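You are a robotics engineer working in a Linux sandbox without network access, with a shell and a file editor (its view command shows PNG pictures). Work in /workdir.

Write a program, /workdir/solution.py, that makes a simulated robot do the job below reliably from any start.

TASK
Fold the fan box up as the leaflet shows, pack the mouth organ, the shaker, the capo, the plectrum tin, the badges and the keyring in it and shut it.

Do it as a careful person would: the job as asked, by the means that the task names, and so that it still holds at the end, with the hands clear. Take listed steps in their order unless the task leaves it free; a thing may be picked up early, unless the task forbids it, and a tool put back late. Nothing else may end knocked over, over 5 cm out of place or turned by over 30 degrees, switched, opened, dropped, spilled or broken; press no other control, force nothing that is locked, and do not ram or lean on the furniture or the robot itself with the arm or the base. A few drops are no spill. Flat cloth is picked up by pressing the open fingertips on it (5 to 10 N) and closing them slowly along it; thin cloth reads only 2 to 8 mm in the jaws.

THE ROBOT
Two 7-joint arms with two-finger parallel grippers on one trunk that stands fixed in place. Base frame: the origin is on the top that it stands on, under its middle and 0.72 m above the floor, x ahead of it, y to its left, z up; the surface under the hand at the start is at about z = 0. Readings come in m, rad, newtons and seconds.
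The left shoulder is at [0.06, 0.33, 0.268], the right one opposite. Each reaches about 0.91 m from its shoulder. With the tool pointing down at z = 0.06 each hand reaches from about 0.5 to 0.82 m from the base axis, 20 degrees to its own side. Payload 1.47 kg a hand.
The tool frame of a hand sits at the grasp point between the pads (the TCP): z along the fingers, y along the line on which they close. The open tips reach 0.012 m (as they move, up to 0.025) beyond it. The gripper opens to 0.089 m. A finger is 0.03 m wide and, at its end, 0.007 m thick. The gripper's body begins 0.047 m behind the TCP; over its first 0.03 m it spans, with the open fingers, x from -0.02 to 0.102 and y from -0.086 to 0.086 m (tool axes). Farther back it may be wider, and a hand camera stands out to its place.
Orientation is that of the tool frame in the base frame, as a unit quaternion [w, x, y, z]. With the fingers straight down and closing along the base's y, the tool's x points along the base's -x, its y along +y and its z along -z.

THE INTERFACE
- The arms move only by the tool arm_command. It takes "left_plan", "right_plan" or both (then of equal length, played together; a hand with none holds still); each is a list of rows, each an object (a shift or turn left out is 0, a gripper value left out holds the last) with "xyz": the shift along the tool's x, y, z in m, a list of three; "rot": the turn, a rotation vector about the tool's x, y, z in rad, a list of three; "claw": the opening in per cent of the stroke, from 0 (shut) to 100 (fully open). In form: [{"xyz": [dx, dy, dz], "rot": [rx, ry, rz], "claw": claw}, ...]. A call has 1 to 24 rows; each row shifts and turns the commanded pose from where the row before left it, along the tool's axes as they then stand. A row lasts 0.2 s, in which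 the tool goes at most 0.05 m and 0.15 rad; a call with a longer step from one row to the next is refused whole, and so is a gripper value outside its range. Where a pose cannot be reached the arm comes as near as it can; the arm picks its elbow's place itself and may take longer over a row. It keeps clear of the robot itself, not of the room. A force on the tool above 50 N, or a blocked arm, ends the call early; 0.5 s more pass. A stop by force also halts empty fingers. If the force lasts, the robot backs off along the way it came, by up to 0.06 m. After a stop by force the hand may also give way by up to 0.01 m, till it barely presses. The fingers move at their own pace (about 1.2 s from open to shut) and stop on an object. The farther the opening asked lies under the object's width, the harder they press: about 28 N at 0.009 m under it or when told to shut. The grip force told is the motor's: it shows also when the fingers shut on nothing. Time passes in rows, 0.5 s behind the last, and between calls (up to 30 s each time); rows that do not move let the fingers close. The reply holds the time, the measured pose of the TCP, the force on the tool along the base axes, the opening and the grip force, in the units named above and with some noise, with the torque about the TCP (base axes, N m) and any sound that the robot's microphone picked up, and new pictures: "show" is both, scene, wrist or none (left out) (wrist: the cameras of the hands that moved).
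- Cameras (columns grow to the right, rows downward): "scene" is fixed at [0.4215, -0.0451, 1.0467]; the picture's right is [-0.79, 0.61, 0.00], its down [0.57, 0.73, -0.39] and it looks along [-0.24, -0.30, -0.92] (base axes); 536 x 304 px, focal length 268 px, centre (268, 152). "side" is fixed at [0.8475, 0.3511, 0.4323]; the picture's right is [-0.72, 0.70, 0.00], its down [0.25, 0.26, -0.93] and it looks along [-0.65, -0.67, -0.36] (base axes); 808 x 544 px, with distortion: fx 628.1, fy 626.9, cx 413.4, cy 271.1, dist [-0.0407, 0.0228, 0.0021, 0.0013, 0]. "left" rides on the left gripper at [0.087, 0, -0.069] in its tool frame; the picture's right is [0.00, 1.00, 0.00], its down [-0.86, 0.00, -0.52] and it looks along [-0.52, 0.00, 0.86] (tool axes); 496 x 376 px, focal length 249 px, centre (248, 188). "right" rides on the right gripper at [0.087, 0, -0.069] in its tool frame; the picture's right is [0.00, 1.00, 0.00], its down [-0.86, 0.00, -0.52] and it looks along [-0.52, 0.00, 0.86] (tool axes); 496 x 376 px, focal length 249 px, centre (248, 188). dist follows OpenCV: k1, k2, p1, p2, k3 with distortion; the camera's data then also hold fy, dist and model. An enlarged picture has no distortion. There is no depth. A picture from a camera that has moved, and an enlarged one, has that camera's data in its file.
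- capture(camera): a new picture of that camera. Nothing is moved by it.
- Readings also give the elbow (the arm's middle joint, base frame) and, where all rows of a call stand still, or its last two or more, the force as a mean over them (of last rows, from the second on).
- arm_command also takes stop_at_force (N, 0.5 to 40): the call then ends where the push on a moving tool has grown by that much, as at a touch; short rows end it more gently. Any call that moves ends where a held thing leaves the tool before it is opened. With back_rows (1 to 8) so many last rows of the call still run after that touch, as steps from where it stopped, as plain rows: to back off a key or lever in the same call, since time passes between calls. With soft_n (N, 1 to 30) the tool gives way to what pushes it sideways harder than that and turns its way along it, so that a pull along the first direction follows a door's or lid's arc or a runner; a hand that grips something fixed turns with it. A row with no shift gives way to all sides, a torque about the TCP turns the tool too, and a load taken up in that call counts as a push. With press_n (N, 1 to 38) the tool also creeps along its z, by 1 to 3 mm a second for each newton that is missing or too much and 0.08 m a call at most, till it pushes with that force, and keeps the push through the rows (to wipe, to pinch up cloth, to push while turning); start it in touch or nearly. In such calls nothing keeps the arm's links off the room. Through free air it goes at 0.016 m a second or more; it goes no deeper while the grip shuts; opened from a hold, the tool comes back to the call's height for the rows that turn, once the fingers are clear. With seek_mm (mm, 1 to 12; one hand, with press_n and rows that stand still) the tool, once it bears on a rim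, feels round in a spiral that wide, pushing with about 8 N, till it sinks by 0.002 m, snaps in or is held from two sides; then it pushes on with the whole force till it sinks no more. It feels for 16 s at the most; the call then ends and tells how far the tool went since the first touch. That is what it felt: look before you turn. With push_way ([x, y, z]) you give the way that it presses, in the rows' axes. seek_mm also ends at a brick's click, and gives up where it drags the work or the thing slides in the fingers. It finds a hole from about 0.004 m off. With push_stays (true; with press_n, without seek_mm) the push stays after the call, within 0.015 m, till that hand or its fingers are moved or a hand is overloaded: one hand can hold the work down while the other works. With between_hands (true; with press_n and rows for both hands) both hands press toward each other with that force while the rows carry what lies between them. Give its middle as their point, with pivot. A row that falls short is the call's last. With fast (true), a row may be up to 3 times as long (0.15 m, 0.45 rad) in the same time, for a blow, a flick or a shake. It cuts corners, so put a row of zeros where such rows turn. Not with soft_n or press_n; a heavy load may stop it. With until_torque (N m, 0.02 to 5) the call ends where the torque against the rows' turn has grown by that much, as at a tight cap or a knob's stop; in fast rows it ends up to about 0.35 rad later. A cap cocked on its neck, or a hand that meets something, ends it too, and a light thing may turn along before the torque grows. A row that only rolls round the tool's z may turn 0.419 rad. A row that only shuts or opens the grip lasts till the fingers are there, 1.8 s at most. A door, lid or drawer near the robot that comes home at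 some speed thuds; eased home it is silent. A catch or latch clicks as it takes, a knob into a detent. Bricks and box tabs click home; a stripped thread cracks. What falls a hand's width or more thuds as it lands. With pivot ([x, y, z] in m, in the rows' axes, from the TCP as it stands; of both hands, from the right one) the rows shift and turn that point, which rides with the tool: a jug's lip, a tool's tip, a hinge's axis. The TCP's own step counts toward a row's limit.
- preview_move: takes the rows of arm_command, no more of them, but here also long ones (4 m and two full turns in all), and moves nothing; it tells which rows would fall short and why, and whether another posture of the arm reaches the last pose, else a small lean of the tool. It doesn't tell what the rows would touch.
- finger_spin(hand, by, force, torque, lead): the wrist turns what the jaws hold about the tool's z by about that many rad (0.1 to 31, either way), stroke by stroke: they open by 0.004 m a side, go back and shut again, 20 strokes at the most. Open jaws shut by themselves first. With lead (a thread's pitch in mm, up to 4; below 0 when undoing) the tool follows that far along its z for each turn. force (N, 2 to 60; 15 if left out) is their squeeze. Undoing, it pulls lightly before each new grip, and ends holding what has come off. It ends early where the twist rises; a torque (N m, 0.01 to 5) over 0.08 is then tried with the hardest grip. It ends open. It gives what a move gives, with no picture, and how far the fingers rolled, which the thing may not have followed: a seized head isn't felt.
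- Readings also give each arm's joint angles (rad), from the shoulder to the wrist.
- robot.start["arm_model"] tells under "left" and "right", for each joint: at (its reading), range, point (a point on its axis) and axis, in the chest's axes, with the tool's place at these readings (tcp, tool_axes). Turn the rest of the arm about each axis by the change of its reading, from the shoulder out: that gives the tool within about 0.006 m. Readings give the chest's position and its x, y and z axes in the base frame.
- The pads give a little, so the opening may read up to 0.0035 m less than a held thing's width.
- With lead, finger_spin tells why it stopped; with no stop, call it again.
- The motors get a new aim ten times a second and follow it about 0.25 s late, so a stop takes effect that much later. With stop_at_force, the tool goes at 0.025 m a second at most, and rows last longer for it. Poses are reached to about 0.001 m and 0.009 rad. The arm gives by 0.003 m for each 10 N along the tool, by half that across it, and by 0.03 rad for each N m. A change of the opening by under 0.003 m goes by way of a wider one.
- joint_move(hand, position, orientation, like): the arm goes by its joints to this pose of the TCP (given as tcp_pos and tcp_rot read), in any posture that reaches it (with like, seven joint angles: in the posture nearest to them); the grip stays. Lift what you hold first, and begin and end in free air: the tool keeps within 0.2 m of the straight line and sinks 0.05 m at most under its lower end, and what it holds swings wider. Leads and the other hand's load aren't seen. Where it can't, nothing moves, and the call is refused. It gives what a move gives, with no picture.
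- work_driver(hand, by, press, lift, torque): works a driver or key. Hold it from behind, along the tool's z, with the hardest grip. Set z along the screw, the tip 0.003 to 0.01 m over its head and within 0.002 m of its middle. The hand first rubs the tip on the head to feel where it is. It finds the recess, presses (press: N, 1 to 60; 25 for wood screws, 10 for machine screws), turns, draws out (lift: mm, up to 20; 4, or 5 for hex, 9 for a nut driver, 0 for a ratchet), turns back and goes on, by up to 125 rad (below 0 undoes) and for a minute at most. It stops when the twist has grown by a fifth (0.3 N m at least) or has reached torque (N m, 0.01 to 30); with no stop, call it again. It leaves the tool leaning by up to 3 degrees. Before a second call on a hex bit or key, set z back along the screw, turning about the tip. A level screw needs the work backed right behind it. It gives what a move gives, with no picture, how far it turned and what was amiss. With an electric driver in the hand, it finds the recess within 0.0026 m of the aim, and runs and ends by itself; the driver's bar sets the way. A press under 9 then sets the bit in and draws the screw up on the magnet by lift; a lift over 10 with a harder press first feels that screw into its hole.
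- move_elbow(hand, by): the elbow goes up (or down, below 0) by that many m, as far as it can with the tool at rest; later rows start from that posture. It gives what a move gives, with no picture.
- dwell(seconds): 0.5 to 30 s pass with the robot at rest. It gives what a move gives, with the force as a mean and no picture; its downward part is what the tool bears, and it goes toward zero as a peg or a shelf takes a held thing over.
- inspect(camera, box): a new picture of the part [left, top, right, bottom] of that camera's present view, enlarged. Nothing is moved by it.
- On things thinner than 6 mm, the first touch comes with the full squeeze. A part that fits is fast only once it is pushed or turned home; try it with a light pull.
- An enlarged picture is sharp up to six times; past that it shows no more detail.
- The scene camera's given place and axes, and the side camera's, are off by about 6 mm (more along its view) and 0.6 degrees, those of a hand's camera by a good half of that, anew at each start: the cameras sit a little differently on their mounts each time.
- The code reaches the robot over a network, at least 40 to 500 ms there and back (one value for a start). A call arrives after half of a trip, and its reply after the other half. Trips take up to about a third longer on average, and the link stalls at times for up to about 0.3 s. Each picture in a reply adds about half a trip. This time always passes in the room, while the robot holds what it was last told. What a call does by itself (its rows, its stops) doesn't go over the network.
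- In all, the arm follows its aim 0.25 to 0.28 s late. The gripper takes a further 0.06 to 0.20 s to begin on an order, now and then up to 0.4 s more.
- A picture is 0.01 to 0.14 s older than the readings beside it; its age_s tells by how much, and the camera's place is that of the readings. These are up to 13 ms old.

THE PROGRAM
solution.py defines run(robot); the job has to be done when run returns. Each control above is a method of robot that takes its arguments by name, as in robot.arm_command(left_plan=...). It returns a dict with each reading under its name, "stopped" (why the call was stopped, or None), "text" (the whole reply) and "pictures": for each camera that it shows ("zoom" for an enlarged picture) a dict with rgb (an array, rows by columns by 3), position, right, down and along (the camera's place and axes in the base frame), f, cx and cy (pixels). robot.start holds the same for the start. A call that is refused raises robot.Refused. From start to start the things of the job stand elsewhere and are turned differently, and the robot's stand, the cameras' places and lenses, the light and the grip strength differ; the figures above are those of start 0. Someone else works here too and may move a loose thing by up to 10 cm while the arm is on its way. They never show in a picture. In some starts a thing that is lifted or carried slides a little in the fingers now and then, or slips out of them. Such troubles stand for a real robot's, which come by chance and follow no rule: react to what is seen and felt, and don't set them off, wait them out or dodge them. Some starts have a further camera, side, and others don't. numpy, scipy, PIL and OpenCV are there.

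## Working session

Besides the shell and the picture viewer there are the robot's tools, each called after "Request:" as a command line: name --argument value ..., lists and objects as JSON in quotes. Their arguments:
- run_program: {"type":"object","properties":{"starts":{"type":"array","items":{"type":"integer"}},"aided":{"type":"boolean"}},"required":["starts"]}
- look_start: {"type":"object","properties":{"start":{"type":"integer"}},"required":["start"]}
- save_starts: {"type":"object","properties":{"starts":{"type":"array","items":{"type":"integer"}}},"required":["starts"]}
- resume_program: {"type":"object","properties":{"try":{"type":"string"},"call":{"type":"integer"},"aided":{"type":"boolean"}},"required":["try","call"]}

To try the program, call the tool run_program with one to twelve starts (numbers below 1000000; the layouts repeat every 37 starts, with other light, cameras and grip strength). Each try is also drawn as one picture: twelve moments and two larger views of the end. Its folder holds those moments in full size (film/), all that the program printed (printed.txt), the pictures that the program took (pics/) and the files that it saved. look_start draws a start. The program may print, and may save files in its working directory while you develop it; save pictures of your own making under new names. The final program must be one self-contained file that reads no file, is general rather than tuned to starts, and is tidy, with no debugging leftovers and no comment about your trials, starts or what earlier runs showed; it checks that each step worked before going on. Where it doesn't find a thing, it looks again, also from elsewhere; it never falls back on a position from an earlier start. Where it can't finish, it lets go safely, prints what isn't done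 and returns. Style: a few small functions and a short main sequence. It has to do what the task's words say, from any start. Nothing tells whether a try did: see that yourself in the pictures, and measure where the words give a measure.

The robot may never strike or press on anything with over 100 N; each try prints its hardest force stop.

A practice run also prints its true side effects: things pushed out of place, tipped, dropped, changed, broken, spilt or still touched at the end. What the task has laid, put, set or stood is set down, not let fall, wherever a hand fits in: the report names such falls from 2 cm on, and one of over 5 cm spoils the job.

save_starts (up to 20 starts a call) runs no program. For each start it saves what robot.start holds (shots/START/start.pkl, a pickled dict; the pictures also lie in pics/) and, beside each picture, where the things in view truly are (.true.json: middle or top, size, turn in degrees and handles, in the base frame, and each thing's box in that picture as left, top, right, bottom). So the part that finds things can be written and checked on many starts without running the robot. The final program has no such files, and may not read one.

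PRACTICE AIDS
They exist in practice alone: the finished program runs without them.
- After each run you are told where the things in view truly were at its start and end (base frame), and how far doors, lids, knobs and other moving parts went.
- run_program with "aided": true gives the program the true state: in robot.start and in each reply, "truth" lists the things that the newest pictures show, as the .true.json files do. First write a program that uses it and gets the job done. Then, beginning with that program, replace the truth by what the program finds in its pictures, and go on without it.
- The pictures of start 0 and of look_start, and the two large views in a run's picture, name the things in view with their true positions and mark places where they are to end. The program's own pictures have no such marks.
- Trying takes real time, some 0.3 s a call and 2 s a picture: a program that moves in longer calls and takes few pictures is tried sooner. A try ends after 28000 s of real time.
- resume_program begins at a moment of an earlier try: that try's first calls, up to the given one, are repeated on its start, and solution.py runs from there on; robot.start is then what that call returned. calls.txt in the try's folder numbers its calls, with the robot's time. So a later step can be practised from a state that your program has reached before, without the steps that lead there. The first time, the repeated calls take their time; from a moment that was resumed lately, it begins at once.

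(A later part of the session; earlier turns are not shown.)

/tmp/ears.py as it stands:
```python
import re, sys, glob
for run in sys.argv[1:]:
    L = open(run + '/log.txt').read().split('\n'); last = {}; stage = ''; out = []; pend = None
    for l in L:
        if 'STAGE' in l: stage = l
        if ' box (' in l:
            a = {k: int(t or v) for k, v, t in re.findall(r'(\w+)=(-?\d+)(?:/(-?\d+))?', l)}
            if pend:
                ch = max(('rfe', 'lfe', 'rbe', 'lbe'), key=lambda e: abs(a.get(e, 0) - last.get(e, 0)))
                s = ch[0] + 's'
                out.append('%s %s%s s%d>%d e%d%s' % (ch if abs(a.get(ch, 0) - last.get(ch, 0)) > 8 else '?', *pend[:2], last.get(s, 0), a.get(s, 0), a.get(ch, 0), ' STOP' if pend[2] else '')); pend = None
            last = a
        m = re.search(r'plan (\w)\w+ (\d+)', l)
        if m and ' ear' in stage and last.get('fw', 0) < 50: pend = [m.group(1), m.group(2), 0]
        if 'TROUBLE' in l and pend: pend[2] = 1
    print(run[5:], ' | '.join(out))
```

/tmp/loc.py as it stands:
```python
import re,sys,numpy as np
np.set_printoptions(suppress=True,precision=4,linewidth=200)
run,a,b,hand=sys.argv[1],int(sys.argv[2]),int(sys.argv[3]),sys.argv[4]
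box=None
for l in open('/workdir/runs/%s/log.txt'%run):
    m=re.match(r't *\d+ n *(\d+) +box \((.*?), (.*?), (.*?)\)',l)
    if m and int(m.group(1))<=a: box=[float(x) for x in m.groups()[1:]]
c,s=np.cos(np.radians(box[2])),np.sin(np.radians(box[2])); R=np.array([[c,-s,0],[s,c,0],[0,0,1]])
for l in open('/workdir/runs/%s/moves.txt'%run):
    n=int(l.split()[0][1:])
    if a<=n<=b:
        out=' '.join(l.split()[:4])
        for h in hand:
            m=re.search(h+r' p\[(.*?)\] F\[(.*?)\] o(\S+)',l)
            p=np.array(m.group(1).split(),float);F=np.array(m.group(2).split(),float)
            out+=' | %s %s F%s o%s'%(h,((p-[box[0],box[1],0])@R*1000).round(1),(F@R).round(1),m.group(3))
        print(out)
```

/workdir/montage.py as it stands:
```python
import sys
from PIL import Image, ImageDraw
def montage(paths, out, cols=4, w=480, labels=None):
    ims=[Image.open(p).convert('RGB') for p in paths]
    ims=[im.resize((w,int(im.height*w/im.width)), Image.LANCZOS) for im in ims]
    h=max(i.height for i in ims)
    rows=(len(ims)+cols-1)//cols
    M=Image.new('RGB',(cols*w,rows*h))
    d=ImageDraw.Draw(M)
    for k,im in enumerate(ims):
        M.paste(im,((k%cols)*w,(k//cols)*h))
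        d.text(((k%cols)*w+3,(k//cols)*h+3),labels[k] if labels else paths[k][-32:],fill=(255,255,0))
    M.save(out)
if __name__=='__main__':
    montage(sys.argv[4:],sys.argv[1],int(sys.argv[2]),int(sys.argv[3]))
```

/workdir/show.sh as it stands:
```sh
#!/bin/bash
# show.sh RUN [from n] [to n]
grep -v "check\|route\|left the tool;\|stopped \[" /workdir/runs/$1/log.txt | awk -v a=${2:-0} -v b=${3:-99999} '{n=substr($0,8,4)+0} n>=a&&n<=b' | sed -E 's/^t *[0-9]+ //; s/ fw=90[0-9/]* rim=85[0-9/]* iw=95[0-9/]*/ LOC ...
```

```bash
cd /workdir && ls runs | tail -30; cat dev/t_seq.py; cat dev/t_set.py | head -50; python3 /tmp/ears.py runs/063_start*
```

```text
057_start0
057_start11
057_start15
057_start2
057_start6
057_start8
058_start0
059_start0
060_start0
061_start0
061_start1
061_start11
061_start15
061_start2
061_start4
061_start6
061_start8
062_start0
063_start1
063_start10
063_start11
063_start15
063_start18
063_start2
063_start3
063_start4
063_start5
063_start7
063_start8
063_start9
import pickle, json, glob, types, sys, time
exec(open('/workdir/final.py').read())
Frame.__repr__ = lambda f: '(%.3f, %.3f, %.0f)' % (f.c[0], f.c[1], f.yaw)
AFTER = {'right side': {'right side': 93, 'right front ear': -42, 'right back ear': -42}, 'left side': {'left side': 93, 'left front ear': -42, 'left back ear': -42},
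  **{s + e: {s + e: 85} for s in ('right', 'left') for e in (' front ear', ' back ear')},
  'front wall': {'front wall': 42}, 'inner wall': {'front wall': 42, 'rim': 18, 'inner wall': 46}, 'tabs': {'front wall': 90, 'rim': 85, 'inner wall': 94},
  'right wing': {'right wing': 101}, 'left wing': {'left wing': 101}, 'flap': {'flap': 44}, 'back wall': {'back wall': 35, 'lid': 12}, 'lid': {'back wall': 88, 'lid': 93, 'flap': 87}}
def bench_of(n):
    st = pickle.load(open('/workdir/shots/%d/start.pkl' % n, 'rb'))
    d, b, truth = pickle.load(open('/tmp/desk%d.pkl' % n, 'rb'))
    bench = Bench(types.SimpleNamespace(start=st)); bench.desk = Desk.__new__(Desk); bench.desk.__dict__.update(d)
    bench.know(Box(*b))
    for it in ITEMS:
        t = truth.get(it.name)
        if t: bench.places[it] = Frame(*t['centre'][:2], t['yaw'])
    return bench
def sequence(n):
    bench = bench_of(n); todo = stages(); out = ['start %d %s' % (n, bench.box)]; t00 = time.time(); slides = 0
    while todo:
        stage = list(todo.pop(0)); tries = 0
        while stage:
            rooms = sorted([(s.plan(bench, bench.box)[0].room, s) for s in stage], key=lambda r: -r[0]); room, step = rooms[0]
            goal = None
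            if room <= ROOM:
                global slide
                got = []; slide = lambda b, g, goal: got.append(goal); t0 = time.time()
                try: bench.make_room([s for _, s in rooms] + sum(todo, []), room)
                except Trouble: got.append(0)
            if room > ROOM or not got:
                out.append('%s %.3f' % (step.name, room)); stage.remove(step)
                if not (step.name.endswith(('side', 'back ear')) and bench.box[step.name] > 0): bench.know(bench.box.folded(AFTER.get(step.name, {})))
            else:
                goal = got[0]
                out.append('\n   (%.3f) SLIDE %s %.0fs' % (room, goal, time.time() - t0)); tries += 1; slides += 1
                if not goal or tries > 3: out.append('FAIL ' + step.name); stage.remove(step); bench.know(bench.box.folded(AFTER.get(step.name, {})))
                else: bench.know(bench.box.at(goal))
    print(' | '.join(out), '\n   slides', slides, 'time %.0f' % (time.time() - t00), flush=True)
if __name__ == '__main__':
    for n in sys.argv[1:]: sequence(int(n))
"""collects the packing views of runs, with the items' true places, in /tmp/set.pkl"""
import sys, json, re, os, ast
exec(open('/workdir/dev/t_look.py').read())
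out = []
for run in sys.argv[1:]:
    calls = [int(l.split()[0]) for l in open('runs/%s/calls.txt' % run) if 'capture' in l]
    pics = sorted((f for f in glob.glob('runs/%s/pics/*.png' % run) if not os.path.basename(f).startswith('000')), key=lambda f: int(os.path.basename(f).split('_')[0]))
    assert len(calls) == len(pics), (len(calls), len(pics))
    pic_of = dict(zip(calls, pics)); truth = {}; rows = {}
    lenses = pickle.load(open(sorted(glob.glob('runs/%s/*_state.pkl' % run))[-1], 'rb'))['lenses']
    for l in open('runs/%s/log.txt' % run):
        m = re.match(r't *\d+ n *(\d+) +item (.*?) (\d\.\d\d) \(.*?\) (\[.*\]) (\S+)', l)
        if m:
            truth[m.group(2)] = (np.array(ast.literal_eval(m.group(4))), float(m.group(5)))
            rows[int(m.group(1))] = dict(truth)
    for n, t in rows.items():
        f = pic_of[n]; pic = json.load(open(f[:-3] + 'json')); pic = {k: np.array(v) if isinstance(v, list) else v for k, v in pic.items()}
        pic['rgb'] = np.array(Image.open(f).convert('RGB')); hand = f[:-4].split('_')[-1]
        out.append((run, n, pic, lenses[hand], t))
pickle.dump(out, open('/tmp/set.pkl', 'wb')); print(len(out))
063_start1 lfe r0 s90>90 e5 STOP | ? r3 s90>90 e-40 STOP | ? r8 s92>91 e-38 STOP | ? r0 s91>91 e-38 STOP | lfe r3 s90>84 e82 | rfe l0 s90>86 e82 | rbe l4 s86>87 e84 | lbe r0 s84>86 e83
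063_start10 lfe l0 s90>93 e5 STOP | lfe l0 s93>87 e86
063_start11 rfe r0 s94>88 e87 | lfe r8 s93>93 e5 STOP | ? r0 s90>90 e87 STOP | ? r8 s90>90 e-41 STOP | ? r0 s90>90 e-42 STOP | ? r4 s93>93 e-46 STOP | ? r10 s90>90 e87 STOP | ? r8 s90>90 e87 STOP
063_start15 lfe l0 s90>88 e82 | rfe l6 s92>92 e5 STOP | rfe l6 s92>86 e84 | lbe r0 s88>88 e83 | rbe r0 s90>87 e84
063_start18 rfe r0 s90>93 e5 STOP | rfe r6 s93>89 e85 | lfe r0 s93>94 e5 STOP | ? r0 s94>94 e-40 STOP | ? r4 s90>90 e84 STOP | ? r10 s94>94 e-41 STOP | ? r0 s90>90 e84 STOP
063_start2 rfe r0 s90>88 e86 | lfe r0 s83>83 e4 STOP | ? r8 s83>83 e-31 STOP | ? r0 s88>88 e86 STOP | lfe l3 s83>80 e83 | rbe l1 s88>86 e83 | lbe l7 s80>76 e80
063_start3 rfe r0 s94>93 e6 STOP | lfe r0 s90>94 e5 STOP | ? r0 s93>93 e-41 STOP | ? r4 s93>93 e6 STOP | ? r8 s93>93 e-42 STOP | rfe r6 s93>88 e84 | lfe r1 s93>92 e46 STOP | lfe r8 s92>88 e84 | rbe l0 s88>89 e89 | lbe l7 s88>86 e84
063_start4 lfe l0 s91>87 e88 | rfe l6 s90>91 e0 STOP | ? l0 s91>92 e-38 STOP | rfe l7 s92>84 e47 STOP | rfe l0 s84>87 e84 | rbe r0 s90>86 e85 | lbe r0 s87>86 e86
063_start5 rfe l1 s92>87 e84 | lfe r0 s89>91 e5 STOP | lfe r3 s91>86 e84 | rbe l5 s87>75 e78 | lbe r0 s86>87 e83
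063_start7 lfe r0 s90>93 e5 STOP | ? r8 s92>92 e-40 STOP | lfe r3 s93>86 e83 | rfe r0 s90>92 e5 STOP | rfe r6 s92>86 e84 | rbe l0 s86>87 e84 | lbe l3 s86>84 e82
063_start8 lfe r0 s90>90 e5 STOP | ? r8 s90>90 e-44 STOP | ? r8 s90>90 e-45 STOP | ? r0 s90>90 e-43 STOP | rfe l7 s90>83 e79 | lfe r3 s90>84 e82 | rbe l4 s83>89 e84 | lbe l7 s90>85 e83
063_start9 rfe r0 s93>88 e84 | lfe r0 s89>92 e8 STOP | ? r0 s92>92 e-43 STOP | ? r8 s92>92 e-40 STOP | ? r8 s92>92 e-41 STOP | ? r10 s92>92 e-45 STOP | ? r4 s92>92 e-45 STOP | ? r10 s92>92 e-44 STOP
```

```bash
cd /workdir && W=150 ./show.sh 063_start5 0 400 | grep -v "edge\|heard" | cut -c1-150 | tail -45; echo; W=150 ./show.sh 063_start10 0 400 | grep -v "edge\|heard" | cut -c1-150 | tail -30
```

```text
n283 plan r 1 None room 0.037
n298 box (0.359, 0.078, 78.4) a0.84 err [0.2 1.7] 0.4 fw=36 rim=40/45 rs=89/88 rfe=81 rbe=77/78 ls=86/86 lfe=81/83 lbe=83/83
n298 STAGE ['r side', 'l side']
n298 plan r 0 None room 0.075
n312 box (0.359, 0.080, 78.5) a0.92 err [-0.1 1.2] 0.5 fw=37 rim=39/45 rs=87/90 rfe=85 rbe=80/78 ls=86/86 lfe=81/83 lbe=84/83
n312 plan r 0 None room 0.046
n325 box (0.360, 0.080, 78.8) a0.94 err [0.4 1.9] -0.2 fw=36 rim=41/45 rs=88/90 rfe=85 rbe=80/78 ls=89/90 lfe=85/85 lbe=83/83
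n325 STAGE ['tabs']
n325 station ['tabs', 'r back ear', 'l back ear'] 0.000 (0.360, 0.080, 78.8)
n325 station ['tabs'] 0.000 (0.360, 0.080, 78.8)
n325 TROUBLE there is no place at which the arms have room for the tabs
n331 box (0.360, 0.081, 78.7) a0.92 err [0. 2.] -0.3 fw=36 rim=40/45 rs=88/90 rfe=85 rbe=80/78 ls=89/90 lfe=85/85 lbe=84/83
n331 station ['tabs', 'r back ear', 'l back ear'] 0.000 (0.360, 0.080, 78.7)
n331 station ['tabs'] 0.000 (0.360, 0.080, 78.7)
n331 TROUBLE there is no place at which the arms have room for the tabs
n337 box (0.360, 0.080, 78.8) a0.93 err [0.5 1.8] -0.2 fw=36 rim=41/45 rs=88/90 rfe=85 rbe=79/78 ls=89/90 lfe=86/85 lbe=83/83
n337 station ['tabs', 'r back ear', 'l back ear'] 0.000 (0.360, 0.080, 78.8)
n337 station ['tabs'] 0.000 (0.360, 0.080, 78.8)
n337 TROUBLE there is no place at which the arms have room for the tabs
n343 box (0.360, 0.080, 78.7) a0.92 err [0.5 1.7] -0.3 fw=36 rim=41/45 rs=88/90 rfe=85 rbe=79/78 ls=89/90 lfe=85/85 lbe=84/83
n343 station ['tabs', 'r back ear', 'l back ear'] 0.000 (0.360, 0.080, 78.7)
n343 station ['tabs'] 0.000 (0.360, 0.080, 78.7)
n343 TROUBLE there is no place at which the arms have room for the tabs
n349 box (0.360, 0.080, 78.7) a0.93 err [0.2 1.8] -0.3 fw=36 rim=40/45 rs=88/90 rfe=85 rbe=80/78 ls=89/90 lfe=85/85 lbe=84/83
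n349 station ['tabs', 'r back ear', 'l back ear'] 0.000 (0.360, 0.080, 78.7)
n349 station ['tabs'] 0.000 (0.360, 0.080, 78.7)
n349 TROUBLE there is no place at which the arms have room for the tabs
n355 box (0.360, 0.080, 78.7) a0.93 err [0.4 1.8] -0.3 fw=36 rim=40/45 rs=88/90 rfe=85 rbe=79/78 ls=89/90 lfe=85/85 lbe=84/83
n355 station ['tabs', 'r back ear', 'l back ear'] 0.000 (0.360, 0.080, 78.7)
n355 station ['tabs'] 0.000 (0.360, 0.080, 78.7)
n355 TROUBLE there is no place at which the arms have room for the tabs
n361 box (0.360, 0.080, 78.7) a0.92 err [0.3 1.8] -0.3 fw=36 rim=40/45 rs=87/90 rfe=85 rbe=80/78 ls=89/90 lfe=85/85 lbe=84/83
n361 station ['tabs', 'r back ear', 'l back ear'] 0.000 (0.360, 0.080, 78.7)
n361 station ['tabs'] 0.000 (0.360, 0.080, 78.7)
n361 TROUBLE there is no place at which the arms have room for the tabs
n367 box (0.360, 0.080, 78.7) a0.93 err [0.1 1.8] -0.3 fw=36 rim=40/45 rs=88/90 rfe=85 rbe=80/78 ls=89/90 lfe=84/85 lbe=84/83
n367 station ['tabs', 'r back ear', 'l back ear'] 0.000 (0.360, 0.080, 78.7)
n367 station ['tabs'] 0.000 (0.360, 0.080, 78.7)
n367 TROUBLE there is no place at which the arms have room for the tabs
n373 box (0.359, 0.081, 78.7) a0.93 err [-0.4 2.1] -0.3 fw=36 rim=40/45 rs=88/90 rfe=84 rbe=80/78 ls=89/90 lfe=84/85 lbe=84/83
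n373 station ['tabs', 'r back ear', 'l back ear'] 0.000 (0.360, 0.080, 78.7)
n373 station ['tabs'] 0.000 (0.360, 0.080, 78.7)
n373 TROUBLE there is no place at which the arms have room for the tabs
n375 TROUBLE there is no place at which the arms have room for the tabs
n375 END

n210 box (0.217, 0.077, 177.8) a0.90 err [ 0.8 -0.8] -0.2 rs=95/94 rfe=-41/-42 rbe=-44 ls=89/87 lfe=84/86 lbe=-42/-41
n210 station ['r front ear', 'r back ear', 'l back ear'] 0.000 (0.280, 0.040, 167.8)
n210 station ['r front ear'] 0.005 (0.260, -0.200, 197.8)
n210 TROUBLE there is no place at which the arms have room for the r front ear
n216 box (0.217, 0.077, 177.8) a0.89 err [ 0.8 -0.9] -0.2 rs=95/94 rfe=-41/-42 rbe=-45 ls=89/87 lfe=83/86 lbe=-42/-41
n216 station ['r front ear', 'r back ear', 'l back ear'] 0.000 (0.280, 0.040, 167.8)
n216 station ['r front ear'] 0.005 (0.260, -0.200, 197.8)
n216 TROUBLE there is no place at which the arms have room for the r front ear
n222 box (0.217, 0.077, 177.8) a0.90 err [ 0.8 -1. ] -0.2 rs=95/94 rfe=-41/-42 rbe=-44 ls=89/87 lfe=84/86 lbe=-42/-41
n222 station ['r front ear', 'r back ear', 'l back ear'] 0.000 (0.280, 0.040, 167.8)
n222 station ['r front ear'] 0.005 (0.260, -0.200, 197.8)
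n222 TROUBLE there is no place at which the arms have room for the r front ear
n228 box (0.217, 0.077, 177.8) a0.90 err [ 0.8 -0.9] -0.2 rs=95/94 rfe=-41/-42 rbe=-44 ls=89/87 lfe=83/86 lbe=-42/-41
n228 station ['r front ear', 'r back ear', 'l back ear'] 0.000 (0.280, 0.040, 167.8)
n228 station ['r front ear'] 0.005 (0.260, -0.200, 197.8)
n228 TROUBLE there is no place at which the arms have room for the r front ear
n234 box (0.217, 0.077, 177.8) a0.90 err [ 0.9 -0.9] -0.2 rs=95/94 rfe=-41/-42 rbe=-44 ls=89/87 lfe=84/86 lbe=-42/-41
n234 station ['r front ear', 'r back ear', 'l back ear'] 0.000 (0.280, 0.040, 167.8)
n234 station ['r front ear'] 0.005 (0.260, -0.200, 197.8)
n234 TROUBLE there is no place at which the arms have room for the r front ear
n240 box (0.218, 0.077, 177.8) a0.90 err [ 1. -0.7] -0.2 rs=95/94 rfe=-42/-42 rbe=-44 ls=89/87 lfe=85/86 lbe=-42/-41
n240 station ['r front ear', 'r back ear', 'l back ear'] 0.000 (0.280, 0.040, 167.8)
n240 station ['r front ear'] 0.005 (0.260, -0.200, 197.8)
n240 TROUBLE there is no place at which the arms have room for the r front ear
n246 box (0.217, 0.077, 177.7) a0.90 err [ 0.8 -0.7] -0.3 rs=95/94 rfe=-42/-42 rbe=-44 ls=89/87 lfe=84/86 lbe=-42/-41
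n246 station ['r front ear', 'r back ear', 'l back ear'] 0.000 (0.280, 0.040, 167.7)
n246 station ['r front ear'] 0.005 (0.260, -0.200, 197.7)
n246 TROUBLE there is no place at which the arms have room for the r front ear
n248 TROUBLE there is no place at which the arms have room for the r front ear
n248 END
```

```bash
cd /workdir && W=150 ./show.sh 063_start8 820 1000 | grep -v "edge\|item" | cut -c1-150; python3 /tmp/loc.py 063_start8 850 875 rl
```

```text
n822 box (0.385, -0.009, 372.3) a0.90 err [-0.7 -2.4] 0.3 LOCK bw=26/30 lid=19/13 flap=37/43 rbe=86/89 rw=98/100 lbe=87/88 lw=106/101
n822 STAGE ['keyring']
n824 take keyring l 0 room 0.054
n839 box (0.386, -0.009, 371.9) a0.94 err [ 0.8 -2.5] -0.1 LOCK bw=26 lid=19 flap=37 rbe=86 rw=98 lbe=87/88 lw=106
n839 STAGE ['mouth organ', 'shaker', 'capo', 'plectrum tin', 'badges', 'keyring']
n845 STAGE ['lid']
n872 TROUBLE the lid jams
n881 box (0.387, -0.013, 372.0) a0.97 err [ 0.3 -5.2] 0.0 LOCK bw=84 lid=83/80 flap=78/89 rbe=86 rw=98/100 lbe=87 lw=106/100
n906 TROUBLE the lid jams
n914 box (0.385, -0.017, 369.7) a0.95 err [ 0.8 -1.2] -0.3 LOCK bw=86/86 lid=81/80 flap=87/89 rbe=85/89 rw=98/100 lbe=87 lw=106
n949 box (0.389, -0.031, 368.5) a0.90 err [ 0.3 -3. ] -0.5 LOCK bw=87/88 lid=87/93 flap=72/87 rbe=86/90 rw=98 lbe=87 lw=106
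n983 box (0.389, -0.034, 367.6) a0.87 err [-0.3 -2.2] -0.4 LOCK bw=88/88 lid=87/93 flap=69/87 rbe=85/90 rw=98 lbe=87 lw=106
n850 t1597 arm_c ['r2'] | r [  -1.1 -235.   216.6] F[-0.2  0.1 -0.3] o0.0000 | l [ 45.3 491.  360.1] F[-0.2 -0.4 -0.5] o0.0451
n851 t1606 arm_c ['r7'] | r [   0.1 -136.4   48.9] F[-0.7 -0.3 -0.4] o0.0000 | l [ 45.3 490.9 360.1] F[-0.3  0.1  0.8] o0.0451
n853 t1607 arm_c ['r5'] | r [   0.5 -112.5   49.9] F[ 0.3  0.  -0.6] o0.0000 | l [ 45.3 491.  360.1] F[-0.6 -0.2  1. ] o0.0451
n854 t1610 joint l | r [   0.4 -112.6   50. ] F[-1.2  0.1  0.9] o0.0000 | l [123.1 503.4 259.5] F[ 0.1 -0.3  0.6] o0.0451
n855 t1611 arm_c ['l1'] | r [   0.4 -112.6   50. ] F[-0.   0.1  0.1] o0.0000 | l [122.9 503.6 259.3] F[0.2 0.1 0. ] o0.0000
n857 t1612 arm_c ['l2'] | r [   0.4 -112.6   49.9] F[-0.3 -0.5 -0.7] o0.0000 | l [ 99.5 471.4 219. ] F[ 0.4 -0.3 -0.4] o0.0000
n858 t1622 arm_c ['l8'] | r [   0.4 -112.6   50. ] F[ 0.   0.5 -0.6] o0.0000 | l [ 10.1 344.3  62.7] F[ 0.1 -0.2  0. ] o0.0000
n860 t1627 arm_c ['l24'] | r [   0.4 -112.6   50. ] F[-0.1 -0.2 -0.5] o0.0000 | l [  9.   93.6 176.8] F[-0.1  2.   0.1] o0.0000
n861 t1629 arm_c ['l6'] | r [   0.4 -112.7   50. ] F[ 0.8 -0.5 -0.1] o0.0000 | l [  9.4  24.2 134.1] F[0.1 1.  0.9] o0.0000
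n862 t1633 arm_c ['r16'] | r [  0.4 -46.4 210.7] F[ 0.1 -0.   0. ] o0.0401 | l [  9.5  24.6 134.2] F[-0.5  0.5  0.8] o0.0000
n863 t1635 arm_c ['r6'] | r [ -0.1 -66.4 148.8] F[ 0.9 -0.1  0.2] o0.0401 | l [  9.3  24.4 134. ] F[-0.3 -0.1 -0.6] o0.0000
n864 t1637 arm_c ['l7'] | r [ -0.3 -66.1 148.9] F[-0.4 -0.3  0.7] o0.0401 | l [ 10.  146.5  57.7] F[-0.4  0.6 -0.4] o0.0000
n865 t1639 arm_c ['l7'] | r [ -0.4 -66.2 148.8] F[-0.3 -0.3  0.7] o0.0401 | l [  9.5 122.   57.5] F[0.  0.1 0.1] o0.0000
n866 t1640 arm_c ['r4'] | r [  0.8 -69.7 142.3] F[ 0.2 -0.7  0.9] o0.0401 | l [  9.5 122.1  57.5] F[0.1 0.1 0. ] o0.0000
n867 t1642 arm_c ['r4'] | r [  0.9 -75.2 130.8] F[-0.2 -1.1  1. ] o0.0376 | l [  9.5 122.5  57.5] F[-0.3  0.9 -0.2] o0.0000
n868 t1643 arm_c ['r4'] | r [  0.4 -80.8 116.4] F[-1.  -2.5  1. ] o0.0340 | l [  9.6 122.5  57.6] F[ 0.4  2.3 -0. ] o0.0000
n869 t1644 arm_c ['r4'] | r [ -0.2 -85.1 105. ] F[ 0.5 -2.6  1.1] o0.0313 | l [  9.3 122.5  57.7] F[-0.   2.9  0.2] o0.0000
n870 t1646 arm_c ['r4'] | r [  1.  -87.   97.3] F[-0.6 -3.2  2.5] o0.0313 | l [  9.4 122.4  57.6] F[-0.1  3.3  0.3] o0.0000
n871 t1647 arm_c ['r4'] | r [  1.7 -87.2  94.6] F[-3.5 -1.6 15.4] o0.0338 | l [  9.5 122.7  57.6] F[ 0.3  4.2 -0. ] o0.0000
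n872 t1649 arm_c ['r6'] | r [  2.8 -84.5 105.5] F[-7.5 -0.5 22.4] o0.0386 | l [  9.7 123.3  57.4] F[ 0.3  5.4 -0. ] o0.0000
n873 t1651 arm_c ['l8'] | r [  3.1 -84.4 105.4] F[-6.   0.7 21.1] o0.0386 | l [124.8 287.  259.2] F[-0.  -0.1 -0.5] o0.0000
n874 t1653 joint l | r [  3.2 -84.5 105.4] F[-5.5  0.5 20.7] o0.0386 | l [ 45.1 490.8 359.5] F[-0.6 -0.4  1.2] o0.0000
n875 t1655 arm_c ['r1'] | r [  2.2 -84.  106. ] F[-0.1  0.1  0.3] o0.0508 | l [ 45.  490.8 359.7] F[-0.1  0.  -0. ] o0.0000
```

```bash
cd /workdir && ls runs/063_start8 | tail -22; ls runs/063_start8/film; python3 /tmp/loc.py 063_start8 890 945 rl | cut -c1-150; grep -i "fan box\|mouth\|shaker\|capo\|tin\|badges\|keyring" runs/063_start8/*.txt | grep -v "^runs/063_start8/log" | head -30
```

```text
0839_look.jpg
0839_state.pkl
0881_look.jpg
0881_state.pkl
0914_look.jpg
0914_state.pkl
0949_look.jpg
0949_state.pkl
0983_look.jpg
0983_state.pkl
1017_look.jpg
1017_state.pkl
1051_look.jpg
1051_state.pkl
calls.txt
film
film.png
log.txt
moves.txt
pics
printed.txt
solution.py
00_0s.png
01_62s.png
02_120s.png
03_194s.png
04_301s.png
05_472s.png
06_668s.png
07_878s.png
08_1084s.png
09_1342s.png
10_1653s.png
11_1980s.png
n891 t1684 arm_c ['l2'] | r [  -0.7 -111.6   48.8] F[0.4 0.4 0.6] o0.0002 | l [ 43.6 394.1 120.8] F[ 0.6 -0.4 -0.2] o0.0000
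n892 t1688 arm_c ['l3'] | r [  -0.7 -111.6   48.8] F[0. 0. 0.] o0.0002 | l [  9.6 346.7  63.5] F[-1.1  0.3  0. ] o0.0000
n894 t1694 arm_c ['l24'] | r [  -0.7 -111.6   48.9] F[-0.5 -0.3  0. ] o0.0002 | l [ 10.   94.3 175.7] F[ 0.4  0.3 -0.9] o0.0000
n895 t1696 arm_c ['l6'] | r [  -0.7 -111.6   48.9] F[-0.  -0.6 -1. ] o0.0002 | l [  9.5  24.1 135.1] F[-0.3  0.2  0.7] o0.0000
n896 t1699 arm_c ['r16'] | r [ -0.8 -46.9 209. ] F[-0.2  0.  -0. ] o0.0400 | l [  9.4  24.4 134.8] F[-0.  -0.3 -0.2] o0.0000
n897 t1701 arm_c ['r6'] | r [  0.3 -65.9 148.7] F[-0.3 -0.5  0.4] o0.0400 | l [  9.4  24.4 134.8] F[0.6 0.1 0.5] o0.0000
n898 t1703 arm_c ['l7'] | r [  0.5 -66.3 148.8] F[ 0.3  0.1 -0.4] o0.0400 | l [ 11.7 146.7  56.6] F[0.4 0.7 0.9] o0.0000
n899 t1705 arm_c ['l7'] | r [  0.5 -66.3 148.7] F[-0.   0.2 -0.2] o0.0400 | l [ 11.4 121.   57.3] F[ 0.4  1.6 -0.9] o0.0000
n900 t1707 arm_c ['r4'] | r [ -0.  -69.3 141.5] F[0.3 0.3 0.1] o0.0400 | l [ 11.3 121.   57.4] F[ 0.3  1.5 -0.2] o0.0000
n901 t1708 arm_c ['r4'] | r [  0.9 -75.9 131.2] F[ 0.3 -0.1 -0.2] o0.0367 | l [ 11.3 121.   57.5] F[ 0.1  1.3 -0.6] o0.0000
n902 t1710 arm_c ['r4'] | r [ -0.4 -79.3 119.1] F[-0.   0.1 -0.3] o0.0342 | l [ 11.3 121.   57.5] F[ 0.1  1.3 -0.1] o0.0000
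n903 t1711 arm_c ['r4'] | r [  1.3 -85.4 107.3] F[-0.  -2.5  3. ] o0.0311 | l [ 11.4 121.4  57.5] F[0.1 2.5 0.2] o0.0000
n904 t1712 arm_c ['r4'] | r [  2.  -89.   97.7] F[-0.3 -5.4  2.8] o0.0318 | l [ 11.3 121.7  57.7] F[0.1 3.4 0.3] o0.0000
n905 t1714 arm_c ['r4'] | r [  2.  -89.5  95. ] F[-2.4 -2.8 15.5] o0.0344 | l [ 11.3 121.7  57.7] F[ 0.1  3.5 -0.1] o0.0000
n906 t1716 arm_c ['r6'] | r [  3.1 -85.8 105.6] F[-3.7 -2.  21.1] o0.0385 | l [ 11.4 121.8  57.7] F[ 0.2  3.3 -0.1] o0.0000
n907 t1717 arm_c ['l4'] | r [  3.2 -85.6 105.5] F[-3.1 -1.3 20.7] o0.0385 | l [ 70.3 205.4 161.2] F[-0.   0.9  0.7] o0.0000
n908 t1719 joint l | r [  3.2 -85.5 105.5] F[-2.4 -2.1 21.5] o0.0385 | l [ 46.7 494.7 360.7] F[ 0.5  0.3 -0.7] o0.0000
n909 t1720 arm_c ['r2'] | r [  -0.1 -109.7  161.2] F[-0.4 -0.2  0.3] o0.0365 | l [ 46.8 494.6 359.6] F[-0.7 -0.6  0.5] o0.0000
n910 t1722 joint r | r [-152.2 -444.3  359.7] F[-0.1  0.8 -0.5] o0.0365 | l [ 46.7 494.7 359.7] F[-0.1 -0.7 -0.3] o0.0000
n911 t1724 joint l | r [-152.4 -444.4  359.7] F[0.4 0.3 0.5] o0.0365 | l [ 28.4  92.3 265.8] F[-0.2 -0.7 -0.2] o0.0000
n912 t1727 joint r | r [ -15.9 -117.8  265.9] F[-0.1  0.1 -0.3] o0.0365 | l [ 28.6  92.4 265.6] F[-0.6  0.4  0.1] o0.0000
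n915 t1735 joint r | r [ -10.5 -206.1  163.1] F[-0.5 -0.1 -0.1] o0.0365 | l [ 28.6  92.4 265.6] F[-0.6  0.5  0. ] o0.0000
n916 t1736 arm_c ['r1'] | r [ -10.5 -206.1  163.1] F[ 0.   0.1 -0. ] o0.0001 | l [ 28.6  92.5 265.6] F[-0.1  0.2 -0. ] o0.0000
n918 t1738 arm_c ['r2'] | r [ -10.6 -183.7  123.3] F[-0.4  0.9  0.3] o0.0001 | l [ 28.5  92.4 265.6] F[-0.5  0.8 -0.7] o0.0000
n919 t1742 arm_c ['r3'] | r [  -8.3 -141.8   48.3] F[0.6 0.3 0.2] o0.0001 | l [ 28.7  92.5 265.6] F[ 0.1 -0.2  0.6] o0.0000
n921 t1744 arm_c ['r5'] | r [  -6.1 -115.6   49.9] F[-0.1 -0.3 -0.5] o0.0001 | l [ 28.7  92.5 265.6] F[-0.4  0.1  0.4] o0.0000
n922 t1746 joint l | r [  -6.1 -115.7   49.8] F[-0.8  0.1 -0.4] o0.0001 | l [ 81.5 419.1 162.5] F[0.2 0.3 0. ] o0.0000
n924 t1747 arm_c ['l2'] | r [  -6.2 -115.9   49.7] F[ 0.5 -0.5 -0.3] o0.0001 | l [ 56.1 387.6 125.2] F[ 0.2 -0.2 -0.6] o0.0000
n925 t1751 arm_c ['l3'] | r [  -6.1 -116.    49.7] F[-0.5 -0.2 -0.8] o0.0001 | l [ 22.1 339.6  64.2] F[-0.3 -1.   0.3] o0.0000
n927 t1756 arm_c ['l24'] | r [  -6.1 -116.    49.7] F[0.2 0.6 0.1] o0.0001 | l [ 11.8  88.6 176.7] F[-1.   0.4  0.2] o0.0000
n928 t1758 arm_c ['l6'] | r [  -6.1 -116.    49.7] F[-0.9 -0.2  0. ] o0.0001 | l [  8.9  19.1 135.1] F[-0.2 -0.4 -0.4] o0.0000
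n929 t1762 arm_c ['r16'] | r [ -4.8 -51.7 211. ] F[0.2 0.2 0.3] o0.0399 | l [  8.7  19.5 135.2] F[-0.   0.2  0. ] o0.0000
n930 t1764 arm_c ['r6'] | r [ -4.2 -68.9 148. ] F[ 0.1 -0.1 -0.4] o0.0399 | l [  8.7  19.4 135.2] F[-0.   0.3 -0.1] o0.0000
n931 t1766 arm_c ['l7'] | r [ -4.2 -69.  148. ] F[-0.2 -0.3 -0.1] o0.0399 | l [ 13.2 142.3  56.4] F[-0.2  0.4  0.6] o0.0000
n932 t1768 arm_c ['l7'] | r [ -4.2 -69.  148. ] F[0.1 0.1 0.2] o0.0399 | l [ 12.4 117.2  56.9] F[0.9 2.  0.2] o0.0000
n933 t1770 arm_c ['r4'] | r [ -5.2 -71.6 142.6] F[-0.1 -0.1  0.2] o0.0399 | l [ 12.3 117.2  56.9] F[ 1.1  1.9 -0.1] o0.0000
n934 t1771 arm_c ['r4'] | r [ -5.7 -79.1 130.1] F[ 0.1  0.3 -0.2] o0.0366 | l [ 12.2 117.2  56.9] F[0.7 1.8 0.1] o0.0000
n935 t1773 arm_c ['r4'] | r [ -6.3 -83.5 117. ] F[-0.3 -0.1 -0.1] o0.0339 | l [ 12.2 117.1  56.9] F[0.5 1.9 0.4] o0.0000
n936 t1774 arm_c ['r4'] | r [ -4.8 -88.6 107.4] F[-1.2 -4.4  3.6] o0.0315 | l [ 12.2 117.5  56.9] F[0.4 2.8 0.1] o0.0000
n937 t1776 arm_c ['r4'] | r [ -4.3 -92.   97.8] F[-1.1 -5.8  2.4] o0.0321 | l [ 12.4 117.8  56.8] F[-0.3  4.6  0.6] o0.0000
n938 t1777 arm_c ['r4'] | r [ -4.2 -92.8  94.9] F[-3.4 -2.2 15.2] o0.0341 | l [ 12.4 117.8  56.9] F[-0.3  4.5  0.2] o0.0000
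n939 t1779 arm_c ['r6'] | r [ -3.1 -88.2 105.2] F[-4.   0.5 18.6] o0.0385 | l [ 12.6 117.8  56.8] F[0.  4.4 0. ] o0.0000
n940 t1781 arm_c ['r5'] | r [  0.9 -81.  103.4] F[ 1.2  5.8 16.4] o0.0415 | l [ 12.5 116.4  56.8] F[-0.1 -0.1  0. ] o0.0000
n941 t1783 arm_c ['r4'] | r [ -3.8 -85.1  78.9] F[ 1.4 -1.6 11.3] o0.0340 | l [ 12.5 116.4  56.7] F[0.1 0.2 0.1] o0.0000
n942 t1785 arm_c ['r1'] | r [ -5.4 -83.9  78.4] F[ 0.2 -0.9  0.7] o0.0360 | l [ 12.5 116.4  56.7] F[ 0.1 -0.3  0.1] o0.0000
n943 t1786 arm_c ['r3'] | r [ -3.8 -83.2 163.7] F[ 0.3 -0.4 -0.1] o0.0360 | l [ 12.5 116.4  56.7] F[-0.5 -0.3 -0.2] o0.0000
n944 t1788 arm_c ['l4'] | r [ -3.9 -83.1 163.7] F[-0.5 -0.4 -0.5] o0.0360 | l [ 12.8 136.6  56. ] F[ 0.4 -0.5  0.2] o0.0000
n945 t1790 arm_c ['l4'] | r [ -3.8 -83.  163.7] F[-0.3 -0.3 -0.6] o0.0360 | l [ 78.7 218.7 162.6] F[-0.4 -0.3 -0.7] o0.0000
```

```bash
cd /workdir && for r in 4 15 1 2; do n=$(grep "STAGE \['lid" runs/063_start$r/log.txt | sed -E 's/^t *[0-9]+ n *([0-9]+).*/\1/'); echo start $r $n; W=150 ./show.sh 063_start$r $((n-8)) 2000 | grep " box" | cut -c1-150;  python3 /tmp/loc.py 063_start$r $((n+22)) $((n+32)) rl | cut -c1-135; done; python3 montage.py /tmp/m.png 1 992 runs/063_start8/0881_look.jpg runs/063_start8/0914_look.jpg
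```

```text
start 4 865
n865 box (0.301, 0.038, 176.7) a0.93 err [ 0.2 -0.7] -0.3 LOCK bw=25 lid=15 flap=39 rbe=85 rw=106 lbe=87/91 lw=100
n900 box (0.304, 0.043, 176.7) a0.97 err [2.4 1.9] -0.3 LOCK bw=86 lid=89/89 flap=92/90 rbe=84 rw=106/101 lbe=88 lw=100/102
n934 box (0.304, 0.044, 176.9) a0.92 err [ 1.4 -0.6] -0.1 LOCK bw=90/88 lid=86/92 flap=73/87 rbe=84 rw=106 lbe=87/90 lw=100
n968 box (0.304, 0.044, 177.0) a0.91 err [ 1.5 -0.4] -0.0 LOCK bw=89/88 lid=86/92 flap=77/87 rbe=84 rw=106 lbe=87/90 lw=100
n1002 box (0.304, 0.045, 177.1) a0.93 err [ 1.8 -0.6] 0.1 LOCK bw=90/88 lid=86/93 flap=80/87 rbe=84 rw=106 lbe=87/90 lw=100
n887 t2176 arm_c ['l4'] | r [-11.7 121.2  56.6] F[0.  2.2 0.1] o0.0000 | l [ -0.3 -81.5 117.5] F[-0.6 -2.4  1. ] o0.0342
n888 t2178 arm_c ['l4'] | r [-11.7 121.5  56.6] F[ 0.2  3.1 -0.1] o0.0000 | l [ -0. -85. 106.] F[-0.4 -3.3  0.8] o0.0309
n889 t2179 arm_c ['l4'] | r [-11.8 121.5  56.6] F[0.  3.  0.2] o0.0000 | l [  0.  -87.1  96.3] F[-0. -3.  1.] o0.0305
n890 t2182 arm_c ['l4'] | r [-11.8 121.   56.7] F[-0.1  1.3  0.6] o0.0000 | l [  0.8 -88.6  88.2] F[ 0.5 -0.6  1.1] o0.0320
n891 t2184 arm_c ['l6'] | r [-11.4 120.7  56.6] F[0.  0.1 0. ] o0.0000 | l [  0.4 -86.5  95.4] F[-0.2 -0.1  0.4] o0.0360
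n892 t2186 arm_c ['l5'] | r [-11.4 120.8  56.6] F[0.1 0.1 0.1] o0.0000 | l [  0.2 -82.3  93.6] F[-0.2  0.1  1.3] o0.0360
n893 t2187 arm_c ['l4'] | r [-11.5 120.8  56.6] F[0.3 0.  0.1] o0.0000 | l [ -2.4 -77.   84.2] F[ 1.4  4.9 11.6] o0.0380
n894 t2189 arm_c ['l5'] | r [-11.4 120.7  56.5] F[ 0.8 -0.9 -0.6] o0.0000 | l [ -0.1 -82.7 243.5] F[ 0.3 -0.4  0.3] o0.0360
n895 t2191 arm_c ['r4'] | r [-10.1 140.6  56.6] F[-0.2 -0.1 -0.2] o0.0000 | l [ -0.4 -82.4 243.9] F[-0.3 -0.6 -0.2] o0.0360
n896 t2193 arm_c ['r7'] | r [-120.8  293.2  245.4] F[-0.1  0.8  1.2] o0.0000 | l [ -0.4 -82.4 244. ] F[-0.2  0.1 -0.3] o0.0360
n897 t2195 joint l | r [-120.6  292.7  245. ] F[0.4 0.  0.5] o0.0000 | l [ -2.4 -50.9 344.2] F[0.4 0.  0.4] o0.0360
start 15 734
n734 box (0.341, 0.004, 174.2) a0.92 err [ 0.3 -2.1] -0.8 LOCK bw=27 lid=14 flap=44 rbe=88 rw=104 lbe=88/88 lw=100
n769 box (0.341, 0.006, 174.2) a0.97 err [-0.3 -0.1] 0.2 LOCK bw=86 lid=92/92 flap=88/87 rbe=88 rw=104/100 lbe=88 lw=100
n756 t1482 arm_c ['l4'] | r [ -9.7 120.8  56.5] F[ 0.4  3.  -0.1] o0.0000 | l [  0.8 -80.8 117.4] F[-0.5 -2.6  0.9] o0.0342
n757 t1484 arm_c ['l4'] | r [ -9.8 121.   56.6] F[0.7 3.7 0.4] o0.0000 | l [  0.3 -84.4 104.8] F[ 1.2 -3.5  0.5] o0.0309
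n758 t1485 arm_c ['l4'] | r [ -9.9 120.9  56.6] F[0.1 3.4 0.1] o0.0000 | l [  0.4 -87.1  95.5] F[-0.1 -3.1  0.9] o0.0309
n759 t1487 arm_c ['l4'] | r [ -9.8 120.2  56.5] F[-0.3  1.4  0.6] o0.0000 | l [  0.6 -88.5  87.4] F[ 0.4 -1.1  1.7] o0.0317
n760 t1489 arm_c ['l6'] | r [ -9.5 120.3  56.3] F[ 0.2  0.7 -0. ] o0.0000 | l [  0.7 -86.   94.9] F[0.  0.6 0.7] o0.0363
n761 t1491 arm_c ['l5'] | r [ -9.6 120.1  56.3] F[-0.2 -0.   0.2] o0.0000 | l [ -0.5 -82.2  93. ] F[ 0.3 -0.1  1.4] o0.0358
n762 t1492 arm_c ['l4'] | r [ -9.6 120.2  56.3] F[ 0.1 -0.1  0.1] o0.0000 | l [ -0.5 -81.   78.3] F[-0.1  0.2  0.2] o0.0358
n763 t1494 arm_c ['l5'] | r [ -9.6 120.1  56.3] F[-0.2 -0.1 -0.5] o0.0000 | l [ -1.8 -80.8 247.4] F[-0.7  0.5  0.1] o0.0358
n764 t1495 arm_c ['r4'] | r [-10.3 139.6  56.5] F[-0.3  0.1  0.4] o0.0000 | l [ -1.8 -80.8 247. ] F[0.3 0.5 0.8] o0.0358
n765 t1497 arm_c ['r7'] | r [-121.1  298.1  249.2] F[ 0.6 -0.5 -0.6] o0.0000 | l [ -1.9 -80.9 247. ] F[-0.2 -0.   0.1] o0.0358
n766 t1499 joint l | r [-121.2  297.8  249.1] F[ 0.5 -0.4 -0.1] o0.0000 | l [  2.3 -52.4 349.6] F[0.2 1.  0.6] o0.0358
start 1 779
n793 box (0.359, 0.037, -4.7) a0.95 err [ 0.7 -1.4] -0.7 LOCK bw=29 lid=13/12 flap=43/44 rbe=87 rw=99/100 lbe=89 lw=104/100
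n828 box (0.360, 0.035, -3.8) a0.98 err [ 1.3 -1.6] 0.2 LOCK bw=86/88 lid=94/94 flap=110/86 rbe=87 rw=99/100 lbe=89 lw=104
n801 t1473 joint l | r [   5.6 -113.7   51.7] F[-0.6 -1.4  0.3] o0.0000 | l [-119.4  497.5  252.1] F[-0.4 -0.4  0.4] o0.0495
n802 t1474 arm_c ['l1'] | r [   5.7 -113.9   51.7] F[0.2 0.1 0.1] o0.0000 | l [-119.4  497.5  252. ] F[ 0.1 -0.2  0. ] o0.0002
n804 t1475 arm_c ['l2'] | r [   5.6 -113.8   51.7] F[-0.3 -0.3 -0.2] o0.0000 | l [-96.2 465.1 212.3] F[-0.5 -0.1  0.5] o0.0002
n805 t1484 arm_c ['l7'] | r [   5.7 -113.9   51.7] F[0.2 0.9 0.4] o0.0000 | l [-10.7 344.3  64. ] F[0.4 0.4 0.7] o0.0002
n807 t1490 arm_c ['l24'] | r [   5.7 -113.9   51.7] F[-1.   0.1  0.7] o0.0000 | l [-10.4  93.2 177.5] F[1.1 1.5 0.7] o0.0002
n808 t1491 arm_c ['l6'] | r [   5.7 -114.    51.8] F[ 0.2 -0.5 -0.4] o0.0000 | l [-10.6  23.3 134.9] F[0.1 1.4 0.5] o0.0002
n809 t1495 arm_c ['r16'] | r [ 16.3 -46.4 209.9] F[0.1 0.3 0. ] o0.0401 | l [-10.7  23.3 135.2] F[-0.1  0.5  0.8] o0.0002
n810 t1497 arm_c ['r6'] | r [  6.7 -65.7 148.7] F[-0.5  0.7  0.8] o0.0401 | l [-10.6  23.2 135. ] F[-0.6  0.8 -0.8] o0.0002
n811 t1499 arm_c ['l7'] | r [  6.6 -65.6 148.9] F[-0.2 -0.5  0.7] o0.0401 | l [-10.7 140.8  58.2] F[ 1.1 -0.2  0.6] o0.0002
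start 2 779
n814 box (0.380, -0.005, 20.7) a0.80 err [ 1.6 -0.5] -0.3 LOCK bw=84 lid=95/92 flap=92/87 rbe=84 rw=100 lbe=81 lw=105/101
n801 t1592 arm_c ['r4'] | r [ -0.5 -80.2 117.8] F[-0.1 -2.8  0.9] o0.0333 | l [  9.9 120.5  57.1] F[-0.5  3.2  0.2] o0.0001
n802 t1594 arm_c ['r4'] | r [  1.1 -84.7 106.5] F[-0.6 -3.7  1. ] o0.0308 | l [ 10.2 120.9  57.1] F[0.2 3.9 0.1] o0.0001
n803 t1596 arm_c ['r4'] | r [  0.7 -86.9  97.2] F[ 0.7 -3.7  0.8] o0.0308 | l [ 10.1 120.8  57.1] F[0.1 3.7 0.2] o0.0001
n804 t1597 arm_c ['r4'] | r [  0.8 -88.3  88.2] F[ 0.6 -2.9  0.6] o0.0321 | l [ 10.1 120.4  57.2] F[-0.3  3.3 -0. ] o0.0001
n805 t1599 arm_c ['r6'] | r [  0.1 -85.7  94.9] F[-0.1 -0.   0.6] o0.0359 | l [  9.9 119.9  57.2] F[-0.1 -0.1  0.2] o0.0001
n806 t1601 arm_c ['r5'] | r [ -0.3 -82.5  93.5] F[0.1 0.1 0.5] o0.0359 | l [  9.9 119.9  57.2] F[ 0.  -0.1 -0.1] o0.0001
n807 t1603 arm_c ['r4'] | r [ -1.9 -81.5  78.5] F[0.3 0.2 0.4] o0.0359 | l [  9.9 119.9  57.2] F[ 0.1  0.1 -0.1] o0.0001
n808 t1605 arm_c ['r5'] | r [  0.  -78.9 244.6] F[-0.7  0.5 -0.1] o0.0359 | l [  9.9 119.8  57.2] F[-0.1 -0.5 -0.5] o0.0001
n809 t1606 arm_c ['l4'] | r [  0.  -78.9 244.5] F[ 0.1 -0.  -0.1] o0.0359 | l [  9.  140.8  57.9] F[-0.5  1.4  1. ] o0.0001
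n810 t1608 arm_c ['l7'] | r [  0.  -78.9 244.6] F[ 0.2 -0.1 -0.5] o0.0359 | l [117.3 293.4 247.4] F[ 0.7 -0.6 -0.1] o0.0001
n811 t1610 joint l | r [ -0.1 -78.9 244.6] F[ 0.4 -0.1 -0.1] o0.0359 | l [ 46.7 135.6 352.6] F[-0.3  1.  -0.5] o0.0001
```

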